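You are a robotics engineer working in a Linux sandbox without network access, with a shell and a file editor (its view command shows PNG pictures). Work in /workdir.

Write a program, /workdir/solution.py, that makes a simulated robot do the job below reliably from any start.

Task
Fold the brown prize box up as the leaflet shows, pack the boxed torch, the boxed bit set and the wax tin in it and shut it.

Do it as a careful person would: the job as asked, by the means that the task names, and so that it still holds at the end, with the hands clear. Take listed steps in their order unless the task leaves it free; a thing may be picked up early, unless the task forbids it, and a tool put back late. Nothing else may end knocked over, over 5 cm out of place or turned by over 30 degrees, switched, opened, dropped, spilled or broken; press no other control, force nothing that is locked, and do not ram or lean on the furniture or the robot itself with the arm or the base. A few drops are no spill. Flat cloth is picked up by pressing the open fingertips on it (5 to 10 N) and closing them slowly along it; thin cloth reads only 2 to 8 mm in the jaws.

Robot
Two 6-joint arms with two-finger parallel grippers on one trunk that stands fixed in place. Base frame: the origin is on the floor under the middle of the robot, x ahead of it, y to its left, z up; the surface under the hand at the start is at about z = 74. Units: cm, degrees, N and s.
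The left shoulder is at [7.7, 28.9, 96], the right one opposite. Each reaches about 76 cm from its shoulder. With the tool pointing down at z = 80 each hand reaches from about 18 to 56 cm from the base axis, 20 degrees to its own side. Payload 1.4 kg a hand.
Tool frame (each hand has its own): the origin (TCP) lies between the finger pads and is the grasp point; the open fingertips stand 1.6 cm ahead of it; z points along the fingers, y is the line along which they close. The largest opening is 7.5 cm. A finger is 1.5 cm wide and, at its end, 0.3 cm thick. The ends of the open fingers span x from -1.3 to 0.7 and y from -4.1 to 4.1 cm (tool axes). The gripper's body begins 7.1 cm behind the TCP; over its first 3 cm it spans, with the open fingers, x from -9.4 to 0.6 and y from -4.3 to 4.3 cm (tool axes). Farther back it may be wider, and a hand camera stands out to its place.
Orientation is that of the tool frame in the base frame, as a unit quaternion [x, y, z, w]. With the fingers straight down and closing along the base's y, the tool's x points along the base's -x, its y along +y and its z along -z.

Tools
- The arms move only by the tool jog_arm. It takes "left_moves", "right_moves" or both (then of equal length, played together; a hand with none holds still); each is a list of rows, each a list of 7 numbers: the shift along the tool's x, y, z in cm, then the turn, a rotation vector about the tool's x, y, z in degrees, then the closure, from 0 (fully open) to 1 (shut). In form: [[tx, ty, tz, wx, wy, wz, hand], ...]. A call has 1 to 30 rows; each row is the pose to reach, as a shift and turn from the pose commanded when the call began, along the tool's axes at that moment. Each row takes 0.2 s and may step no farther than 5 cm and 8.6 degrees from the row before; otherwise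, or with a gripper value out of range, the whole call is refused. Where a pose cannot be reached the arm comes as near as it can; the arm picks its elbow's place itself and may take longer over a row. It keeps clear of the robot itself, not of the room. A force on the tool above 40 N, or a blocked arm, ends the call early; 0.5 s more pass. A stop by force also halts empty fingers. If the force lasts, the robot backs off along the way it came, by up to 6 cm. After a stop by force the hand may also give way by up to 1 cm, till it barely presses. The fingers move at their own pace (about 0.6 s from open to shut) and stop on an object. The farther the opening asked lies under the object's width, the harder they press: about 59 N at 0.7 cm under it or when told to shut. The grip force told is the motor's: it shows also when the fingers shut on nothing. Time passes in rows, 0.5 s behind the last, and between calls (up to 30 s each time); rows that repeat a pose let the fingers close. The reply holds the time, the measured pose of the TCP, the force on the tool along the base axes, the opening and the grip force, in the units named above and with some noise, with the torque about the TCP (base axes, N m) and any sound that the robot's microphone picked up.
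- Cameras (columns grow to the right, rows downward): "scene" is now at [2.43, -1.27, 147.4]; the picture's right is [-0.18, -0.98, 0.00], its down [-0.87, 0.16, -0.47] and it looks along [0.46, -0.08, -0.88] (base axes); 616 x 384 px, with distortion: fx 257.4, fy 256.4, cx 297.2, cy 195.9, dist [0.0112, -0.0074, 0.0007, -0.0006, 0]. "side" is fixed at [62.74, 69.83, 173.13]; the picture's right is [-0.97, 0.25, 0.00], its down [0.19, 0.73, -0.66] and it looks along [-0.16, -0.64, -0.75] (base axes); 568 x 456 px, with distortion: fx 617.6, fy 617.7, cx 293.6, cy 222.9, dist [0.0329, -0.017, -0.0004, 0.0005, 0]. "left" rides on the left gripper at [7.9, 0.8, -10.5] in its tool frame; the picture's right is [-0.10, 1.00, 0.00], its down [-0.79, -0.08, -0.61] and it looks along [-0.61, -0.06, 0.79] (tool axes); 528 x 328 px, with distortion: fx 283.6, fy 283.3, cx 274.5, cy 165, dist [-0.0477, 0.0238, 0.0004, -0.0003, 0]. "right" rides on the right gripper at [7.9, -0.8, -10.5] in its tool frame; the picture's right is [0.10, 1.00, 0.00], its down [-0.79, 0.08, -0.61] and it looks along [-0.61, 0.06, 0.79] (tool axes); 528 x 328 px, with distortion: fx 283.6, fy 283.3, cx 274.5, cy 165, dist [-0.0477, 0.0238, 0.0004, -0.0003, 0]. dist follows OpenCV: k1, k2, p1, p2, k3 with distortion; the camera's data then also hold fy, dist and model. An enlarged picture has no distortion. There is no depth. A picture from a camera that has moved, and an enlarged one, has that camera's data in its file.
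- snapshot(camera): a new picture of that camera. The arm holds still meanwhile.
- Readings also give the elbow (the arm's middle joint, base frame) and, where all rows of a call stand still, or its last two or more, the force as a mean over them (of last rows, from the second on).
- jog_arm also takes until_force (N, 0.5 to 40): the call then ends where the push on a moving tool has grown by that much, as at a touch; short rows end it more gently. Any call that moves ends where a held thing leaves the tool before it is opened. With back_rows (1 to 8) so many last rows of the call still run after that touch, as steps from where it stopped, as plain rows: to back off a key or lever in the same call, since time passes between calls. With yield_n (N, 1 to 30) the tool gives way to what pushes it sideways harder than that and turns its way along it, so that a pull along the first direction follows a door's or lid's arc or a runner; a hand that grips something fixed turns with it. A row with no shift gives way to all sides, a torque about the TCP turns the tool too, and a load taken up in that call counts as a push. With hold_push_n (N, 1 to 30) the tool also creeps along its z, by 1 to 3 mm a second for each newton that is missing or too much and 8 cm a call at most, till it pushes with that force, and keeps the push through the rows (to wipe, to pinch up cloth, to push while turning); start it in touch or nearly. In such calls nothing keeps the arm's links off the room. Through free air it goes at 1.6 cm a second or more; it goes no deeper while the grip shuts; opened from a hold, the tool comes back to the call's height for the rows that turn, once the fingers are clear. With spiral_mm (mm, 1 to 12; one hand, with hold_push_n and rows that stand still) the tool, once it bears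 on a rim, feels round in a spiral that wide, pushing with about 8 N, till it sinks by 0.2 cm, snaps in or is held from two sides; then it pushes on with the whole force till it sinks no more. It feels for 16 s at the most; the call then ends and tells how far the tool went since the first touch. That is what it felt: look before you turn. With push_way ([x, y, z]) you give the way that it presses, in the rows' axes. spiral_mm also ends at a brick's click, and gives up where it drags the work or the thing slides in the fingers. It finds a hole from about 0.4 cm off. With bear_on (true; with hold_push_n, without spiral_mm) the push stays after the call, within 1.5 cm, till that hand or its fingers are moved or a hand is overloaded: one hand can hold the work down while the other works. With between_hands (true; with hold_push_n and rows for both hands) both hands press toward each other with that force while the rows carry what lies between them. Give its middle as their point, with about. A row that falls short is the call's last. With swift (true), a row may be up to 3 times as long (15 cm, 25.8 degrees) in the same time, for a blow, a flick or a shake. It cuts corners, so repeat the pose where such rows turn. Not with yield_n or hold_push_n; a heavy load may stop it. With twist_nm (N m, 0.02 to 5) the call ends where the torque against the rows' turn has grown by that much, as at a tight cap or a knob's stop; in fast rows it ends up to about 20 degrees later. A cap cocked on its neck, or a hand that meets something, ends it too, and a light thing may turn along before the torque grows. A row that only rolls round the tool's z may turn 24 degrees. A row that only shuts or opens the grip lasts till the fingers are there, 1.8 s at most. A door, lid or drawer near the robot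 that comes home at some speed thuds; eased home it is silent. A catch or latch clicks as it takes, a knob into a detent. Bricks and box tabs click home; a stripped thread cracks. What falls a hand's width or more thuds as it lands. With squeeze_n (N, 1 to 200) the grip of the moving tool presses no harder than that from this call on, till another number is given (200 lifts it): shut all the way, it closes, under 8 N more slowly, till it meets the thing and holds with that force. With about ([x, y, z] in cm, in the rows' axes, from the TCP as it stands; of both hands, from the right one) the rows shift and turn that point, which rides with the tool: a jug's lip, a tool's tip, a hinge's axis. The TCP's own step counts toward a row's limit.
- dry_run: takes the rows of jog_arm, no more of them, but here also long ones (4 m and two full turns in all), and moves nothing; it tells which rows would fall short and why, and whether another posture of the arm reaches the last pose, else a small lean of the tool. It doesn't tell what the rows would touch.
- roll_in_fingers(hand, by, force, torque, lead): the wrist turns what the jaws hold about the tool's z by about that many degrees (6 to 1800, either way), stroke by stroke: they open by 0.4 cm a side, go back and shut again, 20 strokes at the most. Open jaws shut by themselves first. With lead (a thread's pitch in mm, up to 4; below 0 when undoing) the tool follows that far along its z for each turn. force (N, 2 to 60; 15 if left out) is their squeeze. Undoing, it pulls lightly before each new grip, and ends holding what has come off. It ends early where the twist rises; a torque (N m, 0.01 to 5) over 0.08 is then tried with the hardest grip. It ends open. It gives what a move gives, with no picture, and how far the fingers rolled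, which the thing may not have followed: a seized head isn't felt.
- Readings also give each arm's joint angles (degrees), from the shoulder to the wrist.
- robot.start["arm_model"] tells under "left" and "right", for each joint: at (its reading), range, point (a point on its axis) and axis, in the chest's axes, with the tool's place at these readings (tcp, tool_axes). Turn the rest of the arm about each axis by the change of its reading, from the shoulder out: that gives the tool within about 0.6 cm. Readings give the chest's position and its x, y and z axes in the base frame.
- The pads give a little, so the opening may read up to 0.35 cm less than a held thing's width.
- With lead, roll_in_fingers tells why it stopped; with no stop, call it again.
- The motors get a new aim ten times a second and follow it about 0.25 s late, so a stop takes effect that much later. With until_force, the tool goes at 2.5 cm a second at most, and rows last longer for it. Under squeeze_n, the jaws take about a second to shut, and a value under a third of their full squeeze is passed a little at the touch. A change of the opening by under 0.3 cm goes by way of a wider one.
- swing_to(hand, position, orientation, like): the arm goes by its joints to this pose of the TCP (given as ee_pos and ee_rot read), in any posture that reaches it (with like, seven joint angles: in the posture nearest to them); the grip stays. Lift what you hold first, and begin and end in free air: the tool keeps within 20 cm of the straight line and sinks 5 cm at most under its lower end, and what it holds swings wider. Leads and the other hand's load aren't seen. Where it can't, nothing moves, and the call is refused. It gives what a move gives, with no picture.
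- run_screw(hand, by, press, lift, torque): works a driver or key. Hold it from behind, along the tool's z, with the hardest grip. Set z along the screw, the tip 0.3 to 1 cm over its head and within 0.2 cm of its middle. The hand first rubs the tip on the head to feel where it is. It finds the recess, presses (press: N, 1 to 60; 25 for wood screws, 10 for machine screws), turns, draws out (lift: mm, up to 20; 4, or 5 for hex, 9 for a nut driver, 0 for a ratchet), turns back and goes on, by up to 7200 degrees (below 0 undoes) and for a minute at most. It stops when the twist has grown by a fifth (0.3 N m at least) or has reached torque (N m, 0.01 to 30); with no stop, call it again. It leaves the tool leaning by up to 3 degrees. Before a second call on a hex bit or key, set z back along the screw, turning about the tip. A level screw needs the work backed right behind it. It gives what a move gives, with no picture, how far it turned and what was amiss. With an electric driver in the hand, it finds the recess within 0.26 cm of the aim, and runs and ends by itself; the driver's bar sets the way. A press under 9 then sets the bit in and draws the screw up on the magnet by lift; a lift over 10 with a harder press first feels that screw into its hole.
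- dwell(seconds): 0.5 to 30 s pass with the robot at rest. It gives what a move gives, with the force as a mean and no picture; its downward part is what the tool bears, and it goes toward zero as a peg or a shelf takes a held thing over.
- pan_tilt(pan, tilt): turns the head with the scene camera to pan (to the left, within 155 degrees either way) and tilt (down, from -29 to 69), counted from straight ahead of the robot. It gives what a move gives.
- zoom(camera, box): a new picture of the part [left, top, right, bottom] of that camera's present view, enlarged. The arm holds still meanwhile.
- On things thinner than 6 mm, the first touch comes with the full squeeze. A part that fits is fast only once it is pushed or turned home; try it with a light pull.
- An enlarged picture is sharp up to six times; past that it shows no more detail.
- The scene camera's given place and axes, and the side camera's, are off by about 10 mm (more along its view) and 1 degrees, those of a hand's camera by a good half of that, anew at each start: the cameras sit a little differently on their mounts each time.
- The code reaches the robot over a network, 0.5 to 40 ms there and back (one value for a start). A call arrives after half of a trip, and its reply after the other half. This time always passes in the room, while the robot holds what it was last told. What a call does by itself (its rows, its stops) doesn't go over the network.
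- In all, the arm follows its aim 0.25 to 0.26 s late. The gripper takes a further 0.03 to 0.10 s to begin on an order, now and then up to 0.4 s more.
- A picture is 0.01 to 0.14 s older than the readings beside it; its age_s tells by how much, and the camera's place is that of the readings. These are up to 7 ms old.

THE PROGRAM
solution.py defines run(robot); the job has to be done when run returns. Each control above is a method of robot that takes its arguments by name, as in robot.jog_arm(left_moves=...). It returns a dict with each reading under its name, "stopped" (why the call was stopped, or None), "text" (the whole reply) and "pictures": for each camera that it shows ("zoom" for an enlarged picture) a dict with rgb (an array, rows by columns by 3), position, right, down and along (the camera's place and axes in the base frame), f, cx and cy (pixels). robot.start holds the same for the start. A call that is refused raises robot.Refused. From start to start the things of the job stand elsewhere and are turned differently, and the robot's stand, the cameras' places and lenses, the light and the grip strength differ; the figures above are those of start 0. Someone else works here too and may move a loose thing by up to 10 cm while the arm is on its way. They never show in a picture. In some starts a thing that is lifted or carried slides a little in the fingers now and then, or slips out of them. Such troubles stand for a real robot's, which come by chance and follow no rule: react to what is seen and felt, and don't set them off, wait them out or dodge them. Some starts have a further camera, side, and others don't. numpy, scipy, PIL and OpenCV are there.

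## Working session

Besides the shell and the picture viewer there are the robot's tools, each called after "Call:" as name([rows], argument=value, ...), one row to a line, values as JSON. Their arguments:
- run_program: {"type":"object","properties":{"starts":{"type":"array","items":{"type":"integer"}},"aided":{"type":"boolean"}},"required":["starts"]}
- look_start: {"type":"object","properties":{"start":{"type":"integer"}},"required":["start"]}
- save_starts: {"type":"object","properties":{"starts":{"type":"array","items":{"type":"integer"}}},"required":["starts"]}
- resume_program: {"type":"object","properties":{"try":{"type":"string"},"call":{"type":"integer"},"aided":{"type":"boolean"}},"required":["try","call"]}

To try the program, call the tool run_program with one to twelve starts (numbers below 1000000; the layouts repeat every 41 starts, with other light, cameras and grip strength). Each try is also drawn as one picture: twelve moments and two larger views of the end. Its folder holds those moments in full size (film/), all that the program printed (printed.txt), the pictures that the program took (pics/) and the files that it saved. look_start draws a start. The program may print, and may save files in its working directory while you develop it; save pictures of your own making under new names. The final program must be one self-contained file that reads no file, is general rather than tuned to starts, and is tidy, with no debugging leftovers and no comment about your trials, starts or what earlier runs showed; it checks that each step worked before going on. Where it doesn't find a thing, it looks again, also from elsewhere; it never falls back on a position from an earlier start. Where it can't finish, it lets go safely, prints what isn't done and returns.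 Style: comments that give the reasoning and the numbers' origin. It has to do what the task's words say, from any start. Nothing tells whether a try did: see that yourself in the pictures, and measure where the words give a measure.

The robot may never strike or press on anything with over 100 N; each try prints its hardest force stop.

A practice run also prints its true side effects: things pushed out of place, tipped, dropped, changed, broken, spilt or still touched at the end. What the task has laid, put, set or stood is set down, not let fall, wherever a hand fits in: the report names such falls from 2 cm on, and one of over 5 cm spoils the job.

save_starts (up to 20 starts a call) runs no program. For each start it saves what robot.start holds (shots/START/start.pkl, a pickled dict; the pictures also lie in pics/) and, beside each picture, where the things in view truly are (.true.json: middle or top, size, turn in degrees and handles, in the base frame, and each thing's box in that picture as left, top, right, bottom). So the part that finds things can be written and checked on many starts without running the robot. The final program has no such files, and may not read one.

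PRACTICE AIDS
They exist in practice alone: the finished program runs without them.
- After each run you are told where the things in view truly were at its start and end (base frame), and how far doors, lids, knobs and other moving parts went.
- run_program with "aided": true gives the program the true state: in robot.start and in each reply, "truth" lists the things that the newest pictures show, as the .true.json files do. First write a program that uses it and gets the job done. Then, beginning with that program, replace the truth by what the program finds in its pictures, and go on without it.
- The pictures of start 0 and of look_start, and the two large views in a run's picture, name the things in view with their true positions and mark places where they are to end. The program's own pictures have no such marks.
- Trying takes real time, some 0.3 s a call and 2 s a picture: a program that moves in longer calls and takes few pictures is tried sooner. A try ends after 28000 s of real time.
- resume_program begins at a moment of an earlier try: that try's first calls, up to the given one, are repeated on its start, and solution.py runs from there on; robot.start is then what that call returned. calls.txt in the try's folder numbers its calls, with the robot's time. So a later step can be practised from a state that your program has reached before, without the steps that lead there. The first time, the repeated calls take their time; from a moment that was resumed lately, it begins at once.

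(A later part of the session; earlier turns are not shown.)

```bash
cd /workdir && cat src/70_fold.py
```

```text
# ------------------------------------------------------------------ folding
# A crease springs back to about 0.58 of the angle that it was held at, so flaps that must stand by
# themselves are folded well past upright.

SET_TIME = 5                    # a fold goes on setting for about this many seconds
SEATED = -3.3                   # at this rock one finger stands on the card and the other on the table

# Scooping the front wall up with one finger. Each step gives the wall's angle, how far the fingertip is past
# the edge, the share of the thrust along the card that lets friction carry the edge, and the finger's twist.
# A fingertip holds on the cut edge only up to some 25 degrees, so it walks under it before that: twisted to
# bear on one corner, it tilts the other corner down, and then twists over onto that one.
SCOOP = [(0, 0, 0.9, 5), (9, 0, 0.8, 5), (11, 0.3, 0.75, 5), (15, 0.3, 0.75, -6), (35, 0.4, 0.6, -4), (50, 0.6, 0.4, 0),
         (70, 1.0, 0.1, 0)]
# Creasing the inner wall in the jaws: the three creases' angles, the opening, and the force (inward,
# upward). Whichever crease gives first takes the whole bend. So the chain is kept straight while the front wall
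# is raised, and the wall is let back before the inner wall is bent; that puts the most torque on the right crease.
CREASING = [((72, 4, 4), 2, 3, -1.5), ((74, 3, 3), 0, 3, -1), ((90, 1, 1), 0, 4, -1), ((64, 4, 4), 0, 0, -2),
            ((54, 12, 40), 0, -3, -4), ((30, 11, 78), 0, -1, -5), ((46, 0, 48), 0, 0, 0), ((46, 0, 47), 3, 0, 0)]
THRUST = 10                     # along the card, enough for friction to carry an edge against its crease
GIVE = 0.025                    # cm per newton by which pressing fingertips read lower than they are
CREASE_TORQUE = 21              # N cm, of one of the long creases

# Rolling a chain of panels over with a fingertip. Each step gives the angle of the first crease,
# that of the further ones together, the hand's rock, its opening, and the force (inward, upward)
# that a crease's 14 N cm asks for there. At first the finger also pushes along the card, so
# that friction carries the edge up. The jaws open to keep the front wall upright from outside
# while the inner wall goes down.
FRONT_RAISE = [(0, 0, -40, 0, 5, 0.5), (35, 0, -40, 0, 6, 2), (55, 0, -40, 0, 5.5, 2.5), (75, 0, -35, 0, 5.5, 1.5),
               (96, 0, -25, 0, 6.5, -1)]
FRONT_ROLL = [(0, 0, -40, 0, 0.5, 0), (70, 66, -42, 1.5, 1.8, -1.5), (78, 75, -44, 1, 1.5, -2.5), (92, 62, -44, 0.01, 3, -1.5),
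              (90, 86, -30, 0.2, 0, -12), (89, 105, -22, 0.3, -1, -18), (89, 125, -14, 0.5, -1, -19),
              (90, 145, -8, 0.5, 0, -16), (90, 160, -4, 0.3, 0, -12), (90, 174, 0, 0.01, 0, -8)]
FRONT_ROLL_AGAIN = [FRONT_ROLL[0], (92, 86, -30, 0.01, 4, -1), (90, 105, -22, 0.1, 2.5, -8), *FRONT_ROLL[-4:]]
BACK_ROLL = [(0, 0, -14, 0, 0.5, 0.3), (33, 7, -22, 0, 1, 0.3), (45, 15, -35, 0, 1, 0), (55, 24, -50, 0, 1.3, -0.7),
             (72, 24, -45, 0, 2, 0), (91, 24, -40, 0, 3, 0)]
LID_ROLL = [(0, 0, -32, 0, 0.5, 0), (62, 10, -42, 0, 1, -0.3), (76, 16, -42, 0, 1.5, 0), (86, 27, -40, 0, 1.8, -0.4),
            (89, 41, -36, 0, 1.6, -1.3)]
RIM_SPOTS = V(*product((-5, 0, 5), [7.0], [4.4]))           # on top of the rolled front wall


class Astride:
    """A hand whose jaws close across a crease. Its inner finger is the one toward the parent
    panel, and `rock` leans the hand that way, which raises the outer finger."""

    def __init__(self, crease, along, facing, tilt):
        self.frame, self.axes = crease @ Pose((0, along, 0)), tool(facing, tilt, 90)
        self.inside = 0         # how far from the crease the inner finger stands

    def pose(self, inner, rock, width):
        """The hand's pose with the inner fingertip at this place."""
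        return lifted(self.frame @ Pose(inner, RY(rock)) @ Pose((-width / 2, 0, 0), self.axes))

    def hooking(self, outer, rock, width, force=(0, 0, 0), twist=0):
        """The stop with the outer fingertip at this place."""
        pose = self.frame @ Pose(outer, RZ(twist) @ RY(rock)) @ Pose((width / 2, 0, 0), self.axes)
        return stop(lifted(pose), width, self.frame.R @ force)

    def standing(self, rock, width, load=19, asked=None, share=0.0):
        """The stop with the inner finger on the parent panel; `share` of the load is on the outer one."""
        pose = self.pose((self.inside, 0, CARD / 2 - SINK), rock, width)
        return stop(pose, width if asked is None else asked, self.frame.R @ V(0.17, 0, -1) * load,
                    self.frame @ V(self.inside - share * width, 0, 0))

    def clamping(self, rock, radius, opening=0.0, press=0.0):
        """The stop with the jaws round a flap that leans by `rock`, their tips this far from the crease."""
        return stop(lifted(self.frame @ Pose(R=RY(rock)) @ Pose((0, 0, radius), self.axes)), opening, V(0, 0, -press))


def sprung_back(held):
    """The angle that a crease keeps after it has been held at this one."""
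    return 0.63 * max(held - 11.5, 0)


def ways_astride(crease, places, tilts):
    """Either hand, either way round, at these places along a crease and tilted so along it, with a cost."""
    for hand, along, facing, tilt in product(HANDS, places, (-90, 90), tilts):
        yield hand, Astride(crease, along, facing, tilt), abs(tilt) / 50 + abs(along - places[0]) / 60


def free_edge(card, first, last):
    """The outer corner of the last panel's free edge, seen from the first panel's crease,
    and that panel's slope."""
    frame = card.crease[first].inv() @ card.frame[last]
    return frame @ V(-PANELS[last].length, 0, -CARD / 2), (atan2(frame.R[0, 2], frame.R[0, 0]) + 45) % 360 - 45


def touching(card, name, spot, R, force=0.0, gap=0.0):
    """The stop at which shut fingers with these axes, their tips at `spot` of a panel, just
    meet its outer face or its edge."""
    frame, panel = card.frame[name], PANELS[name]
    tip = Pose(frame @ spot, R)
    local = (frame.inv() @ tip) @ finger_edges(0)
    over = ((local[:, :2] > panel.low[:2]) & (local[:, :2] < panel.high[:2])).all(1)
    return stop(tip.shifted(-frame.R[:, 2] * (local[over, 2].max() + CARD / 2 + gap)), 0, force * frame.R[:, 2])


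def cornering(card, name, way, force=0.0, slack=0.0, press=2.0, rock=None, width=None):
    """The stop with one fingertip on the shut side of the lid and the other on one of its flaps,
    2 cm from the crease. Less `rock` than the way's own lifts that other finger off."""
    *place, full_rock = way
    inside = 2.2 * cos(full_rock) / sin(-full_rock)
    if width is None:
        width = min((inside + CARD / 2 + 2 * cos(card.angles[name]) + slack) / cos(full_rock), FULL_OPENING)
    pose = Astride(card.crease[name] @ Pose(R=RX(180)), *place).pose((inside, 0, CARD / 2), rock or full_rock, width)
    return stop(pose, width, force * card.frame[name].R[:, 2] + press * card.frame["lid"].R[:, 2])


def roll_strokes(card, chain, steps, overlaps, places=(0, -3, 3)):
    """Ways to take a chain of panels through these steps. The fingertip reaches `overlaps` cm
    past the free edge, which rests on the finger's back until the card is steeper than that."""
    first, *further = chain
    begun, bent = card.angles[first], sum(card.angles[name] for name in further)
    skipped = sum(step[0] < begun + 5 for step in steps[1:])
    steps, overlaps = steps[:1] + steps[1 + skipped:], overlaps[:1] + overlaps[1 + skipped:]
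    cards, tips, widths = [], [], []
    for (angle, bend, rock, slack, *_), overlap in zip(steps, overlaps):
        bend = max(bend, bent)
        nearer = np.interp(bend, (50, 105, 140, 180), (0, 8, 24, 58)) if len(further) > 1 else bend
        cards.append(card.bent(dict(zip(chain, (max(angle, begun), nearer, bend - nearer)))))
        edge, slope = free_edge(cards[-1], first, chain[-1])
        slope = max(slope, 101 + rock)          # the finger tapers by 11 degrees
        tips.append(edge + RY(slope) @ V(overlap, 0, 0) - V(0.2 * max(sin(slope), 0), 0, 0))
        widths.append(slack and slack + (CARD / 2 + tips[-1] @ RY(angle)[:, 2]) / sin(angle - rock))
    strokes = []
    for hand, way, cost in ways_astride(card.crease[first], places, range(-40, 41, 10)):
        stops = [stop(way.pose(tip, rock, width), width, way.frame.R @ V(inward, 0, upward))
                 for tip, width, (_, _, rock, _, inward, upward) in zip(tips, widths, steps)]
        beside = stop(way.pose(tips[0] - V(1.2 + overlaps[0] / 2, 0, 0), steps[0][2], 0), 0)
        strokes.append(Stroke(hand, [up(beside, 5), beside, *stops, up(stops[-1], 5)],
                              [card] * 2 + cards + cards[-1:], cost / 2, way))
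    return allowed(strokes, [*chain, "inner wall", "lid flap"])


def front_strokes(card):
    """Ways to roll the front wall. One that has sprung back from an earlier roll is curled so far that
    a push on the inner wall would jam it on the ears; then the outer finger rights the wall first."""
    places, overlaps = (0, -4, 4, -6.3, 6.3), [0.9] * 7 + [1.0, 1.2, 1.2]
    if card.angles["wall top"] + card.angles["inner wall"] < 75:
        return roll_strokes(card, FRONT_CHAIN, FRONT_ROLL, overlaps, places)
    strokes = roll_strokes(card.bent(dict(zip(FRONT_CHAIN, (50, 0, 75)))), FRONT_CHAIN, FRONT_ROLL_AGAIN, overlaps[3:], places)
    angles = min(card.angles["front wall"], 55) - 18, 60, 78, 94, 94
    for stroke in strokes:
        righting = [stroke.detail.hooking(RY(angle) @ V(-3.1, 0, -CARD / 2), -42, width, V(force, 0, 0))
                    for angle, width, force in zip(angles, (7, 7, 7, 7, 4.2), (0, 1.5, 3.5, 5, 5))]
        stroke.stops[:3] = [stop(righting[0][0] @ Pose((0, 0, -6)), 7), *righting]
        stroke.cards[:3] = [card, card, *[card.bent({"front wall": angle}) for angle in angles[1:]]]
        stroke.shared = len(stroke.stops)
    return strokes


class Folder(Survey):
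    """The strokes that fold, shut and shift the box."""

    def begin_pinned(self, strokes, spots=FLOOR_SPOTS, force=HOLD_FORCE):
        """Choose among strokes, pin the box with the other hand and go to the stroke's start."""
        if not strokes:
            raise NoRoom("no hand can get there")
        cards = [strokes[0].cards[k] for k in np.linspace(0, strokes[0].shared - 1, 5).astype(int)]
        stroke, hold = self.best_pair(strokes, [hold for hand in HANDS for hold in self.holds(hand, cards, spots, force)])
        self.approach({hold.hand: hold.stops[0], stroke.hand: stroke.stops[0]})
        self.pin(hold)
        return stroke, hold

    def lift_stroke(self, name, lifts):
        """Raise a flat flap: the inner finger pins the card, the outer one is squeezed against the
        flap's cut edge, and rocking the hand carries that up by friction. Each lift leaves the
        edge higher, so the next takes it deeper in the jaws and gets farther."""
        edge, angle = free_edge(self.card, name, name)
        length, inside, strokes = PANELS[name].length, min(7.05 + edge[0], 4.2), []
        for hand, way, cost in ways_astride(self.card.crease[name], (0, -2, 2), (0, -10, 10, -20, 20)):
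            way.inside = inside
            stops = [up(way.standing(-3, 7.5), 6), way.standing(-3, 7.5), way.standing(14, 4.4), up(way.standing(8, 7.5), 6)]
            reach = np.linalg.norm(way.frame.p - self.arms[hand].foot)          # the less stretched arm is the stiffer
            strokes.append(Stroke(hand, stops, [self.card] * 4, cost + reach / 200, way))
        stroke = self.best_alone(allowed(strokes, [name, PANELS[name].parent]))
        hand, arm, at = stroke.hand, self.arms[stroke.hand], stroke.detail.standing
        narrow = inside + 0.2
        self.approach({hand: stroke.stops[0]})
        self.go(hand, up(at(SEATED, 7.5), 1.0))
        self.settle(hand, tolerance=0.25)
        for _ in range(lifts + 2):
            # A flat flap offers only 3 mm to hold, so it needs the most squeeze, and a share
            # of the press to keep the outer finger right down on the table.
            squeeze, press, share = (np.interp(angle, (4, 18), ends) for ends in ((14, 10), (21, 18), (0.35, 0)))
            width = inside + length * cos(angle)
            self.go(hand, at(SEATED, 7.5, 0), at(SEATED, 7.5, 2.5, share=0.5), at(SEATED, width, 2.5, share=0.5),
                    at(SEATED, width, 14, share=share), speed=2.5)
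            arm.asked_opening = narrow
            self.go(hand, *[at(SEATED, width - 0.3, load, narrow, share) for load in (14, 14, 14, 16, 18, press)], squeeze_n=5)
            self.note('| sq', hand, name)
            seated = arm.opening - length * cos(angle - SEATED)
            for rock in SEATED, 9 if angle < 4 else 14:
                slant = np.degrees(np.arcsin(min(sin(angle - SEATED) + inside / length * (sin(rock) - sin(SEATED)), 0.9)))
                width = max(seated * cos(rock) + length * cos(slant), narrow)
                self.go(hand, at(rock, width, press, narrow, share * (rock < 0)), speed=1.2, squeeze_n=squeeze)
            self.note(rock, hand, name)
            if arm.opening > max(width - 0.9, narrow + 0.3):          # else the jaws have slid over the edge
                self.wait(SET_TIME / 2)
                angle, lifts = sprung_back(rock + slant), lifts - 1
            arm.asked_opening = arm.opening
            self.go(hand, at(rock / 2, 7.5, 8), up(at(0, 7.5), 0.8), speed=6, squeeze_n=200)
            if not lifts:
                break
        self.go(hand, stroke.stops[-1])

    def clamp_stroke(self, name, most):
        """Shut the jaws on a flap whose edge is off the table, and lean it over toward `most`.
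        The edge sticks on the outer pad while the inner finger slides out along the card and rights it."""
        edge, angle = free_edge(self.card, name, name)
        length, strokes = PANELS[name].length, []
        for (hand, way, cost), first, last in product(ways_astride(self.card.crease[name], (0, -2, 2), range(-30, 31, 15)),
                                                      (-16, -10, -4), range(most - 90, 15, -8)):
            # The inner finger needs room in the fold.
            depth = min((edge[2] + CARD / 2) / cos(first), length - np.interp(last, (35, 60), (0.7, 1.3)))
            tip, slants = edge - RY(first) @ V(0, 0, depth), np.linspace(min(angle - first, 80), 90, 5)
            over = way.hooking(tip - V(0.8, 0, 0), first, 2.4 - edge[0])
            closing = [way.hooking(tip + RY(first + slant - angle) @ edge - edge, first,
                                   (depth * cos(slant) + CARD) / sin(slant), V(0, 0, -4)) for slant in slants]
            leaning = [way.clamping(rock, length - depth, 0, 4) for rock in np.linspace(first, last, 5)]
            stops = [up(over, 5), over, *closing, *leaning, *[way.clamping(0, length - depth, wide) for wide in (0, 4)],
                     way.clamping(0, length + 2.5, 4)]
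            strokes.append(Stroke(hand, stops, [self.card] * len(stops),
                                  cost / 2 + (most - 90 - last) / 40 + max(45 - angle + first, 0) / 60))
< truncated lines 226-368 >
...ront ear", "far front ear"], []
        for stroke in allowed(strokes, touched):
            self.rate(stroke)
        for pinch in (up(stroke.stops[-2], 0) for stroke in strokes if stroke.hand == "left"):
            # Having rolled the wall, the hand may lean another way to make room for the other.
            if leading := [stroke for stroke in strokes if stroke.score > -np.inf and (stroke.stops[-2][0].gap(pinch[0]) < V(1, 85)).all()]:
                best = max(leading, key=lambda stroke: stroke.score)
                lean = best.stops[-2][0].gap(pinch[0])[1]
                ends.append(Stroke(best.hand, [pinch, pinch, up(pinch, 8)], [rolled] * 3, 1 - best.score + lean / 300,
                                   [stroke for stroke in leading if stroke.hand == best.hand], shared=2))
        end, press = self.best_pair(allowed(ends, touched), allowed(presses, touched))
        hand, pinch = end.hand, end.stops[0][0]
        if self.card.rolled:
            self.approach({hand: up(stop(pinch, 3.5), 6)})
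            self.go(hand, pinch)
        else:
            along = (self.card.pose.inv() @ pinch.p)[0]
            stroke, hold = self.begin_pinned(end.detail, FLOOR_SPOTS[abs(FLOOR_SPOTS[:, 0] - along) < 4.6])
            self.clicked = False
            self.roll_over(stroke)
            if self.above_aim(hand) > 1.2 or self.arms[hand].opening > 2.5:
                raise Trouble("the inner wall did not go down")
            self.go(hand, end.stops[0])
            self.card = rolled
            self.unpin(hold)
        self.lock_tabs(hand, pinch, press)

    def roll_over(self, stroke):
        """Curl the inner wall over the ears and down inside the front wall."""
        hand, extra = stroke.hand, 0
        self.go(hand, stroke.stops[1])
        self.settle(hand)
        self.go(hand, *stroke.stops[2:-7], speed=3)
        self.note('', hand, *FRONT_CHAIN, 'near front ear')
        # The ears spring up under the wall's top; press on until the fingertip is as low as it should be.
        for pose, opening, push in stroke.stops[-7:-1]:
            for _ in range(6):
                self.go(hand, (pose, opening, push - V(0, 0, extra, 0, 0, 0)), speed=3)
                high = self.arms[hand].tip.p[2] - pose.p[2] + GIVE * (extra - push[2])
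                extra = np.clip(extra + 4 * (high - 0.3), 0, 9)
                if high < 0.45:
                    break
            self.note(int(extra), hand, *FRONT_CHAIN, 'near front ear', 'near side')

    def lock_tabs(self, hand, pinch, press):
        """Press on the wall's top while the jaws sweep the tabs to and fro over their slots."""
        presser, across, landed = self.arms[press.hand], self.card.pose.R[:, 1], False
        self.travel({press.hand: press.stops[0]})
        for narrowest in 0.8, 0.8, 0.7, 0.9, 0.8, 0.7, 0.6:
            if not landed:          # the wall is where the pinching jaws hold it
                top = press.stops[1][0].shifted((self.arms[hand].tip.p - pinch.p) @ across * across), *press.stops[1][1:]
                self.go(press.hand, up(top, 1.2))
                self.settle(press.hand)
                self.go(press.hand, up(top, 0), up(top, 0), speed=4)
            self.go(press.hand, top)
            self.go(hand, *[stop(pinch, narrowest)] * 2, speed=0.3)
            self.note(narrowest, hand, *FRONT_CHAIN)
            self.go(hand, *[stop(pinch, 1.3)] * 2)
            if self.clicked:
                break
            # The presser starts afresh if it has slid off the narrow top, or the tabs may have gone past their slots.
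            landed = abs(self.card.pose.R.T @ (presser.tip.p - top[0].p))[1:].max() < 0.6 and narrowest != 0.7
            if not landed:
                self.withdraw(press.hand, max(top[0].p[2] + 1.5 - presser.tip.p[2], 0), 0)
        self.go(hand, *[stop(pinch, 2.5)] * 2)
        self.unpin(press)
        self.rest(press.hand)
        wide = 2.5 if self.clicked else FULL_OPENING         # a wall that springs back must not wedge in the jaws
        self.go(hand, stop(pinch, wide), stop(pinch, wide), up(stop(pinch, wide), 8))

    def lid_lift(self):
        """Lift the lid by a wing, so that it springs back to lie clear of the table."""
        angles = np.linspace((self.card.angles["back wall"], self.card.angles["lid"]), (50, 6), 5)
        cards = [self.card.bent({"back wall": wall, "lid": lid}) for wall, lid in angles]
        turns, strokes = angles.sum(1) - angles[0].sum(), []
        for hand, side, facing, tilt, place in product(HANDS, SIDES, (-90, 90), (-30, -20, -10, 0), (-22, -19)):
            wing = side + " wing"
            spot = PANELS[wing].flat.inv() @ V(9.5 * SIDES[side], place, CARD / 2)
            stops = [stop(Pose(card.frame[wing] @ spot, card.pose.R @ tool(facing, tilt + 0.85 * turn, 90)), 3.5)
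                     for card, turn in zip(cards, turns)]
            strokes.append(Stroke(hand, [stop(stops[0][0] @ Pose((0, 0, -6)), 3.5), *stops], [cards[0], *cards]))
        stroke, hold = self.begin_pinned(allowed(strokes, ["lid", "near wing", "far wing"]))
        hand, poses = stroke.hand, [place[0] for place in stroke.stops[1:]]
        self.go(hand, stroke.stops[1], stroke.stops[1], *[stop(poses[0], 0)] * 3, *poses[1:], speed=7, squeeze_n=20)
        self.wait(SET_TIME - 1)
        self.peek()
        self.go(hand, poses[3], poses[2], stop(poses[2], 3.5), poses[2], poses[2] @ Pose((0, 0, -6)), squeeze_n=200)
        self.card = cards[2]
        self.unpin(hold)

    def back_stroke(self):
        """Reach under the lid and hold the back wall upright against the ears. It goes stop by stop,
        so that the trailing arm doesn't cut the corners."""
        stroke, hold = self.begin_pinned(roll_strokes(self.card, BACK_CHAIN, BACK_ROLL, [1.5, 1.5, 2.5] + [10.5] * 3))
        for place in stroke.stops[1:-1]:
            self.go(stroke.hand, place, speed=6)
            self.note('', stroke.hand, *BACK_CHAIN)
        self.wait(SET_TIME - 1)
        self.peek()
        eased = stroke.stops[-4][0]             # ease the lid back to where it stands by itself
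        self.go(stroke.hand, stroke.stops[-3], stop(eased), eased.shifted(self.card.pose.R @ V(0, -3, 0)), speed=6)
        self.card = self.card.bent({"back wall": sprung_back(90), "lid": sprung_back(25)})
        self.unpin(hold)

    def pushes(self, hand, name, spot, cards, forces):
        """Ways to bring shut fingers up to a panel's outer face and push on it through these states."""
        strokes = []
        for R, cost in self.attitudes(hand, cards[0].frame[name] @ spot):
            beside = touching(cards[0], name, spot, R, gap=1.2)
            stops = [touching(card, name, spot, R, force) for card, force in zip(cards, forces)]
            standoff = max(np.linalg.norm(place[0].p - card.frame[name] @ spot) for place, card in zip(stops[1:], cards[1:]))
            strokes.append(Stroke(hand, [stop(beside[0] @ Pose((0, 0, -2)), 0), beside, *stops], cards[:1] * 2 + cards,
                                  cost + standoff / 3))
        return allowed(strokes, [name, "lid"])

    def together(self, right, left, speed=3):
        self.run({"right": self.line("right", [right], speed), "left": self.line("left", [left], speed)})

    def shut_stroke(self):
        """Bring the lid down with its wings inside the sides and its flap inside the front wall."""
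        if self.card.lid_turn < 137:        # beyond that the wings are inside already
            self.tuck_wings()
            self.wary = False
        self.tuck_flap()

    def tuck_wings(self):
        """The wings spring out too far to pass the sides. So the right hand brings the lid over,
        reaches round its edge with one finger, and the two hands squeeze both wings in at once."""
        # The near wing is asked to go much farther, because the finger on the lid gives way to the one on the wing.
        cards = [self.card.bent({"back wall": 89, "lid": lid, **dict(zip(WINGS, wings))})
                 for lid, wings in ((41, ()), (41, (114, 96)), (64, (110, 96)))]
        # 2.5 N do for a wing that stands at 73 degrees, and it gives 5 degrees to each further newton.
        squeeze = 2.5 + np.clip((73 - self.card.angles["near wing"]) / 5 + 3 * self.variety, 0, 4)
        forces, grips = (0, squeeze, squeeze - 0.5), []
        for way in product([0], (-90, 90), range(-30, 31, 10), (-24, -30)):
            turning = [cornering(cards[0], "near wing", way, slack=1.1, rock=rock, width=width)
                       for rock, width in ((5, 0), (5, None), (None, None))]
            stops = [cornering(card, "near wing", way, force) for card, force in zip(cards, forces)]
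            grips.append(Stroke("right", turning + stops, cards[:1] * 3 + cards, abs(way[2]) / 100, way))
        grip, push = self.best_pair(allowed(grips, ["lid", "near wing", "near side"]),
                                    self.pushes("left", "far wing", V(-2, 0, 0), cards, forces))
        along = (self.card.crease["lid"].inv() @ grip.stops[0][0].p)[1]
        strokes = roll_strokes(self.card, BACK_CHAIN, LID_ROLL, [3] + [7.3] * (len(LID_ROLL) - 1), places=[along])
        for stroke in strokes:
            stroke.stops[-1] = grip.stops[0]
        stroke, hold = self.begin_pinned([stroke for stroke in strokes if stroke.hand == "right"], RIM_SPOTS,
                                         self.card.pose.R @ V(0, -3, -12))
        for place in stroke.stops[1:] + grip.stops[1:3]:
            self.go("right", place, speed=5)
            self.note('', "right", *BACK_CHAIN, *WINGS)
        self.card = cards[0]
        self.go("left", up(hold.stops[-2], 0), hold.stops[-2][0] @ Pose((0, 0, -3)))
        self.travel({"left": push.stops[0]})
        for pair in zip(grip.stops[2:], push.stops[1:]):
            self.together(*pair)
            self.peek(w=26)
        if self.above_aim("right") > 0.7:
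            raise Trouble("a wing caught on its side")
        self.card = cards[-1].bent(dict.fromkeys(WINGS, 87))
        freed = [cornering(self.card, "near wing", grip.detail, slack=1.5, rock=rock, width=width)
                 for rock, width in ((None, None), (5, None), (5, 0))]
        self.together(freed[0], push.stops[0])
        self.go("right", *freed[1:], touching(self.card, "lid", V(-7.1, along, 0), stroke.stops[-3][0].R, 2), speed=5)

    def tuck_flap(self):
        """The left hand takes the lid over and bends its flap in, while the right one backs the box."""
        cards = [self.card, *[self.card.bent({"back wall": 89, "lid": lid, "lid flap": flap})
                              for lid, flap in ((67, 108), (83, 104))]]
        shut, forces, grips = cards[-1].bent({"lid": 91, "lid flap": 90}), (0, 2.2, 1.8), []
        for way in product((0, -3, 3), (-90, 90), range(-30, 31, 15), (-25, -35, -45)):
            over = cornering(self.card, "lid flap", way, slack=1.5, press=0)
            stops = [cornering(card, "lid flap", way, force) for card, force in zip(cards, forces)]
            pressing = [cornering(card, "lid flap", way, slack=1, rock=rock, press=press)
                        for card, rock, press in ((cards[-1], None, 3), (cards[-1], 5, 3), (shut, 5, 6))]
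            grips.append(Stroke("left", [up(over, 4), over, *stops, *pressing, up(pressing[-1], 5)],
                                cards[:1] * 2 + cards + cards[-1:] * 2 + [shut] * 2,
                                abs(way[0]) / 30 + abs(way[2]) / 100 - (way[3] + 25) / 100, way, shared=3))
        touched = ["lid", "lid flap", *FRONT_CHAIN]
        holding = self.arms["right"].target
        still = Stroke("right", [stop(holding, 0)] * 2, [self.card] * 2)
        grip, _ = self.best_pair(allowed(grips, touched), allowed([still], ["lid"]))
        along = (self.card.frame["back wall"].inv() @ grip.stops[1][0].p)[1]
        fence, _ = self.best_pair(self.pushes("right", "back wall", V(-3, along, 0), cards, forces),
                                  allowed([Stroke("left", grip.stops, grip.cards)], touched))
        self.approach({"left": grip.stops[0]})
        self.go("left", grip.stops[1], speed=5)
        self.go("right", holding @ Pose((0, 0, -4)))
        self.travel({"right": fence.stops[0]})
        for pair in zip(fence.stops[1:] + [fence.stops[2]], grip.stops[1:]):
            self.together(*pair)
            self.peek(w=26)
            if self.above_aim("left") > (1.5 if pair[1] is grip.stops[5] else 0.8):
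                raise Trouble("the lid caught on the walls")
        self.go("left", *grip.stops[-3:-1], speed=3)
        self.go("right", fence.stops[1], fence.stops[0])
        self.wait(SET_TIME)
        self.peek(w=26)
        self.go("left", up(grip.stops[-2], 0), grip.stops[-1], speed=3)
        self.card = shut

    def drag(self, goal):
        """Slide the blank to a new pose under a fingertip of each hand, or else under both of one hand."""
        cards = [Card(self.card.pose.toward(goal, share), self.card.angles) for share in (0, 0.1, 0.5, 1)]
        try:
            holds = self.best_pair(self.holds("left", cards, FLOOR_SPOTS[1::2], V(0, 0, -7)),
                                   self.holds("right", cards, V((0, -19, CARD), (4, -15, CARD)), V(0, 0, -7)))
        except NoRoom:
            holds = []
            for hand, y, facing, tilt in product(HANDS, (-6, -3, 0), range(0, 360, 30), range(-30, 31, 15)):
                tips = Pose((0, y, CARD - SINK), tool(facing, tilt, facing))
                cost = abs(tilt) / 100 + (y + 6) / 15          # pulled at its middle, the blank doesn't swing round
                holds.append(holding_down(hand, cards, [card.pose @ tips for card in cards], FULL_OPENING, V(0, 0, -11), cost))
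            holds = [self.best_alone(allowed(holds, ["floor", *BACK_CHAIN]))]
        self.approach({hold.hand: hold.stops[0] for hold in holds})
        self.pin(*holds)
        self.run({hold.hand: self.line(hold.hand, hold.stops[2:-1], 6) for hold in holds})
        self.card = cards[-1]
        self.unpin(*holds)

    def slide(self, goal):
        """Once the sides stand fast, one hand can take the box by a side and slide it to a new pose."""
        cards = [Card(self.card.pose.toward(goal, share), self.card.angles) for share in (0, 0, 0.5, 1, 1)]
        strokes = []
        for side in "near side", "far side":
            for hand, way, cost in ways_astride(self.card.crease[side], (0, -3, 3), range(-30, 31, 15)):
                grip = self.card.pose.inv() @ way.clamping(0, 2.9)[0]
                stops = [up(stop(card.pose @ grip, 2), height) for card, height in zip(cards, (4.5, 0, 0, 0, 4.5))]
                strokes += allowed([Stroke(hand, stops, cards, cost)], [side])
        stroke = self.best_alone(strokes)
        hand, (above, first, middle, last, away) = stroke.hand, stroke.stops
        self.approach({hand: above})
        self.go(hand, first, stop(first[0], 0), first[0], middle[0], last[0], last[0], last, last, away, speed=7)
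        self.card = cards[-1]
```

```bash
cd /workdir && ls runs/096_start29/pics | grep png | tail -45 | tr '\n' ' '; cat mont.py
```

```text
135_scene.png 138_zoom.png 146_zoom.png 147_scene.png 151_zoom.png 157_zoom.png 158_scene.png 161_zoom.png 169_zoom.png 170_scene.png 173_zoom.png 200_zoom.png 201_scene.png 204_zoom.png 212_zoom.png 213_scene.png 216_zoom.png 225_zoom.png 226_scene.png 227_zoom.png 228_zoom.png 229_scene.png 233_zoom.png 238_zoom.png 239_scene.png 242_zoom.png 250_zoom.png 251_scene.png 254_zoom.png 262_zoom.png 263_scene.png 266_zoom.png 286_zoom.png 287_scene.png 291_zoom.png 325_zoom.png 334_zoom.png 336_scene.png 338_scene.png 340_scene.png 342_scene.png 344_scene.png 346_scene.png 347_left.png 348_right.png import sys
from PIL import Image
def mont(files, out, cols=2, scale=1.0):
    ims=[Image.open(f).convert('RGB') for f in files]
    ims=[i.resize((int(i.width*scale),int(i.height*scale)),Image.LANCZOS) for i in ims]
    w=max(i.width for i in ims);h=max(i.height for i in ims)
    rows=(len(ims)+cols-1)//cols
    M=Image.new('RGB',(w*cols,h*rows))
    for k,i in enumerate(ims): M.paste(i,((k%cols)*w,(k//cols)*h))
    M.save(out)
if __name__=='__main__':
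    mont(sys.argv[4:],sys.argv[1],int(sys.argv[2]),float(sys.argv[3]))
```

```bash
cd /workdir && sed -n 226,372p src/70_fold.py; R=runs/096_start29; python mont.py tmp/m.png 3 0.9 $R/pics/291_zoom.png $R/peek_0288.png $R/film/09_583s.png $R/pics/334_zoom.png $R/pics/340_scene.png $R/film/11_598s.png
```

```text
        stroke = self.best_alone(allowed(strokes, [name, PANELS[name].parent]))
        hand = stroke.hand
        self.approach({hand: stroke.stops[0]})
        self.go(hand, *landing(stroke.stops[1]))
        self.go(hand, *stroke.stops[2:8], speed=2)
        self.note(self.arms[hand].opening, hand, name)
        self.go(hand, *stroke.stops[8:-3], speed=4)
        self.wait(SET_TIME - 1)
        self.note(self.arms[hand].opening, hand, name)
        self.go(hand, *stroke.stops[-3:], speed=6)

    def crease_strokes(self):
        """Ways to go through the steps of SCOOP, from where the front wall now stands, and of CREASING."""
        edge, _ = free_edge(self.card, "front wall", "inner wall")
        begun, low = self.card.angles["front wall"], edge[2] < 1.3
        steps = [(begun, 0, np.interp(edge[2], (1.2, 2.5), (0.9, 0.3)), 5)]
        steps += [step for step in SCOOP if step[0] > min(begun, 50) + 3]
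        cards = [self.card.bent({"front wall": angle}) for angle, *_ in steps]
        later = [self.card.bent(dict(zip(FRONT_CHAIN, angles))) for angles, *_ in CREASING]
        crease, strokes = self.card.crease["front wall"], []
        # Only an upright finger reaches right down the 3 mm edge of a flat card.
        seats = product(((-4, 7.5), (-7, 5)), (-22, 22, -14, 14)) if low else product([(-25, 3)], (0, -15, 15))
        for hand, along, facing, ((lean, wide), first), last in product(HANDS, (0, -2, 2), (-90, 90), seats, range(-30, 31, 15)):
            stops = []
            for angle, past, share, twist in steps:
                way = Astride(crease, along, facing, np.interp(angle, (9, 11, 35, 70), (0 if low else first, first, first, last)))
                rock, twist = np.interp(angle, (10, 50, 70), (lean, -5, -10)), twist * np.sign(first)
                past, turn = max(past, min((edge[2] + CARD / 2) / cos(rock), 1.5)), RY(angle - begun)
                tip = turn @ edge + RY(max(angle, 90 + rock)) @ V(past, 0, 0)
                touch = tip if angle > 90 + rock else turn @ edge
                lever = np.cross(V(0, 1, 0), touch) / (touch @ touch) * min((angle - begun) / 15, 1)
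                force = CREASE_TORQUE * lever - min(share, steps[0][2]) * THRUST * unit(touch)
                if angle > 30:
                    force[2] = min(force[2], -2.5)
                if not stops:           # the fingertip slides up to the edge on the table
                    tip, press = tip - V(0, 0, 0.2 * low), V(3.5, 0, -4.5) * low
                    beside = way.hooking(tip - V(0.9, 0, 0), rock, wide, press * V(0, 0, 0.7), twist)
                    stops, force = [up(beside, 5), beside, way.hooking(tip, rock, wide, press, twist)], force + press
                stops.append(way.hooking(tip, rock, np.interp(angle, (22, 70), (wide, min(wide, 3.5))), force, twist))
            for card, (_, width, inward, upward) in zip(later, CREASING):
                end, slope = free_edge(card, "front wall", "inner wall")
                stops.append(way.hooking(end + RY(slope) @ V(2.0, 0, 0), slope - 90, width, V(inward, 0, upward)))
            cost = abs(abs(first) - 22 * low) / 60 + abs(last) / 100 + abs(along) / 120 + abs(lean + 4) / 100 * low
            strokes.append(Stroke(hand, [*stops, up(stops[-1], 5)], [self.card] * 3 + cards + later + later[-1:], cost))
        return allowed(strokes, ["floor", *FRONT_CHAIN])

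    def crease_stroke(self):
        """Scoop the front wall up by the inner wall's edge, then take that in the jaws and crease it."""
        inward = self.card.crease["front wall"].R[:, 0]
        # The pin stands in line with the thrust, or the box would turn, and on the floor, or that would tip up.
        stroke, hold = self.begin_pinned(self.crease_strokes(), V(*product((-4.5, -2, 0, 2, 4.5), [-6.2], [CARD])),
                                         V(0, 0, -20) - 0.5 * THRUST * inward)
        hand, stops = stroke.hand, stroke.stops
        self.go(hand, up(stops[1], 1))
        self.settle(hand, tolerance=0.2)

        def carried_to(place):
            self.go(hand, place, speed=1.3)
            self.note('|', hand, *FRONT_CHAIN)
            return (self.arms[hand].tip.p - place[0].p) @ inward < 1.8      # a finger that has lost the edge runs on

        for _ in range(6):
            self.go(hand, *stops[1:4], speed=3)
            if all(map(carried_to, stops[:-9][4:8])):
                break
            self.go(hand, up(stops[5], 1), up(stops[1], 2.5))
        else:
            raise Trouble("the finger did not catch the inner wall")
        self.go(hand, *stops[min(7, len(stops) - 9):-8], speed=3)
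        self.note('', hand, *FRONT_CHAIN)
        self.go(hand, *stops[-8:-6], speed=3)
        self.note('', hand, *FRONT_CHAIN)
        self.wait(SET_TIME - 2)
        self.go(hand, *stops[-6:-3], speed=3)
        self.wait(SET_TIME - 1)
        self.note('', hand, *FRONT_CHAIN)
        self.go(hand, *stops[-3:], speed=5)
        self.unpin(hold)

    def ear_turns(self, name, most):
        """Ways to turn an ear in with the jaws loosely round it. They also keep its side from tipping
        inward, which would jam the ear's corner on the card below. A wrist that can't go all the way
        may stop once the ear will stay half turned."""
        side, angles = PANELS[name].parent, self.card.angles
        strokes, tilts = [], (0, -18, 18, -36, 36)
        for end, cost in (most, 0), (105, 0.45):
            turns = V(*np.linspace(angles[name], end, 7), sprung_back(end) + 10)
            cards = [self.card.bent({name: turn, side: max(angles[side], 84)}) for turn in turns]
            upright = Pose((-3.4, 0, 0), RX(-90 * np.sign(cards[0].frame[name].R[2, 1]))) @ Pose((0, 0, -0.2))
            for hand, facing, first, last in product(HANDS, (0, 180), tilts, tilts):
                sweep = [stop(card.frame[name] @ upright @ Pose(R=tool(facing, np.interp(turn, (0, end), (first, last)))), 0.45)
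                         for card, turn in zip(cards, turns)]
                before, after = stop(sweep[0][0], 3), stop(sweep[-1][0], 2.4)
                strokes.append(Stroke(hand, [up(before, 3.5), before, *sweep, after, up(after, 4)],
                                      [self.card] * 2 + cards + cards[-1:] * 2, cost + (abs(first) + abs(last)) / 300))
        return allowed(strokes, [name])

    def flap_pushes(self, name, most):
        """Ways to push a half-folded side or ear on with shut fingers. An ear is pushed low down,
        where that tips its side the least."""
        turns = *np.linspace(self.card.angles[name], most, 6), sprung_back(most)
        cards, force = [self.card.bent({name: turn}) for turn in turns], 0.9 if name in EARS else 5.5
        spot = V(-3.4, -0.9 * self.card.frame[name].R[2, 1], 0) if name in EARS else V(-3, 0, 0)
        strokes = [stroke for hand in HANDS for stroke in self.pushes(hand, name, spot, cards, (0, *[force] * 5, 0))]
        for stroke in strokes:
            after = touching(cards[-1], name, spot, stroke.stops[-1][0].R, gap=0.8)
            stroke.stops = [up(stroke.stops[1], 4), *stroke.stops[1:], after, up(after, 4)]
            stroke.cards += cards[-1:] * 2
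        return strokes

    def turn_stroke(self, name, most):
        """Turn a flap well past upright while the other hand pins the box, and let the fold set."""
        strokes = self.ear_turns(name, most) if self.card.angles[name] < 45 else self.flap_pushes(name, most - 2)
        spots = V(*FLOOR_SPOTS, *RIM_SPOTS, *product((-5, 0, 5), (-18, 14.5), [CARD]))
        spots = spots[self.card.distance(self.card.pose @ spots, ["floor", "lid", "wall top", "inner wall"]) < 0.3]
        stroke, hold = self.begin_pinned(strokes, spots)
        self.go(stroke.hand, *stroke.stops[1:3], stroke.stops[2], *stroke.stops[3:-3], speed=6)
        self.wait(SET_TIME - 1)
        self.note('held', stroke.hand, name, PANELS[name].parent)
        self.go(stroke.hand, *stroke.stops[-3:-1], *stroke.stops[-2:], speed=7)
        self.unpin(hold)

    def raise_stroke(self):
        """Hold a front wall that has sunk too far for the roll upright, so that it sets higher."""
        stroke, hold = self.begin_pinned(roll_strokes(self.card, FRONT_CHAIN[:2], FRONT_RAISE, [0.9] * len(FRONT_RAISE)))
        self.go(stroke.hand, stroke.stops[1])
        self.go(stroke.hand, *stroke.stops[2:-1], speed=4)
        self.wait(SET_TIME - 1)
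        self.peek()
        self.go(stroke.hand, up(stroke.stops[-3], 0), up(stroke.stops[-3], 7))
        self.unpin(hold)

    def front_stroke(self):
        """Roll the front wall over the ears with one hand. Then the other presses on its top while
        the first pinches the double wall, until the tabs click into their slots."""
        strokes = front_strokes(self.card)
        rolled, presses = strokes[0].cards[-1].bent({name: 88 for name in ROLLED if name not in FRONT_CHAIN}), []
        for hand in HANDS:
            for press in self.holds(hand, [rolled], V((-7.2, 7.2, 4.75), (7.2, 7.2, 4.75)), V(0, 0, -28)):
                _, across, slant = abs(self.card.pose.R.T @ press.stops[1][0].R[:, 0])
                press.add_cost(0.2 * (1 - across) + 0.4 * slant)        # the fingertips should lie across the narrow top
                presses.append(press)
        touched, ends = [*FRONT_CHAIN, "near front ear", "far front ear"], []
        for stroke in allowed(strokes, touched):
            self.rate(stroke)
        for pinch in (up(stroke.stops[-2], 0) for stroke in strokes if stroke.hand == "left"):
            # Having rolled the wall, the hand may lean another way to make room for the other.
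```

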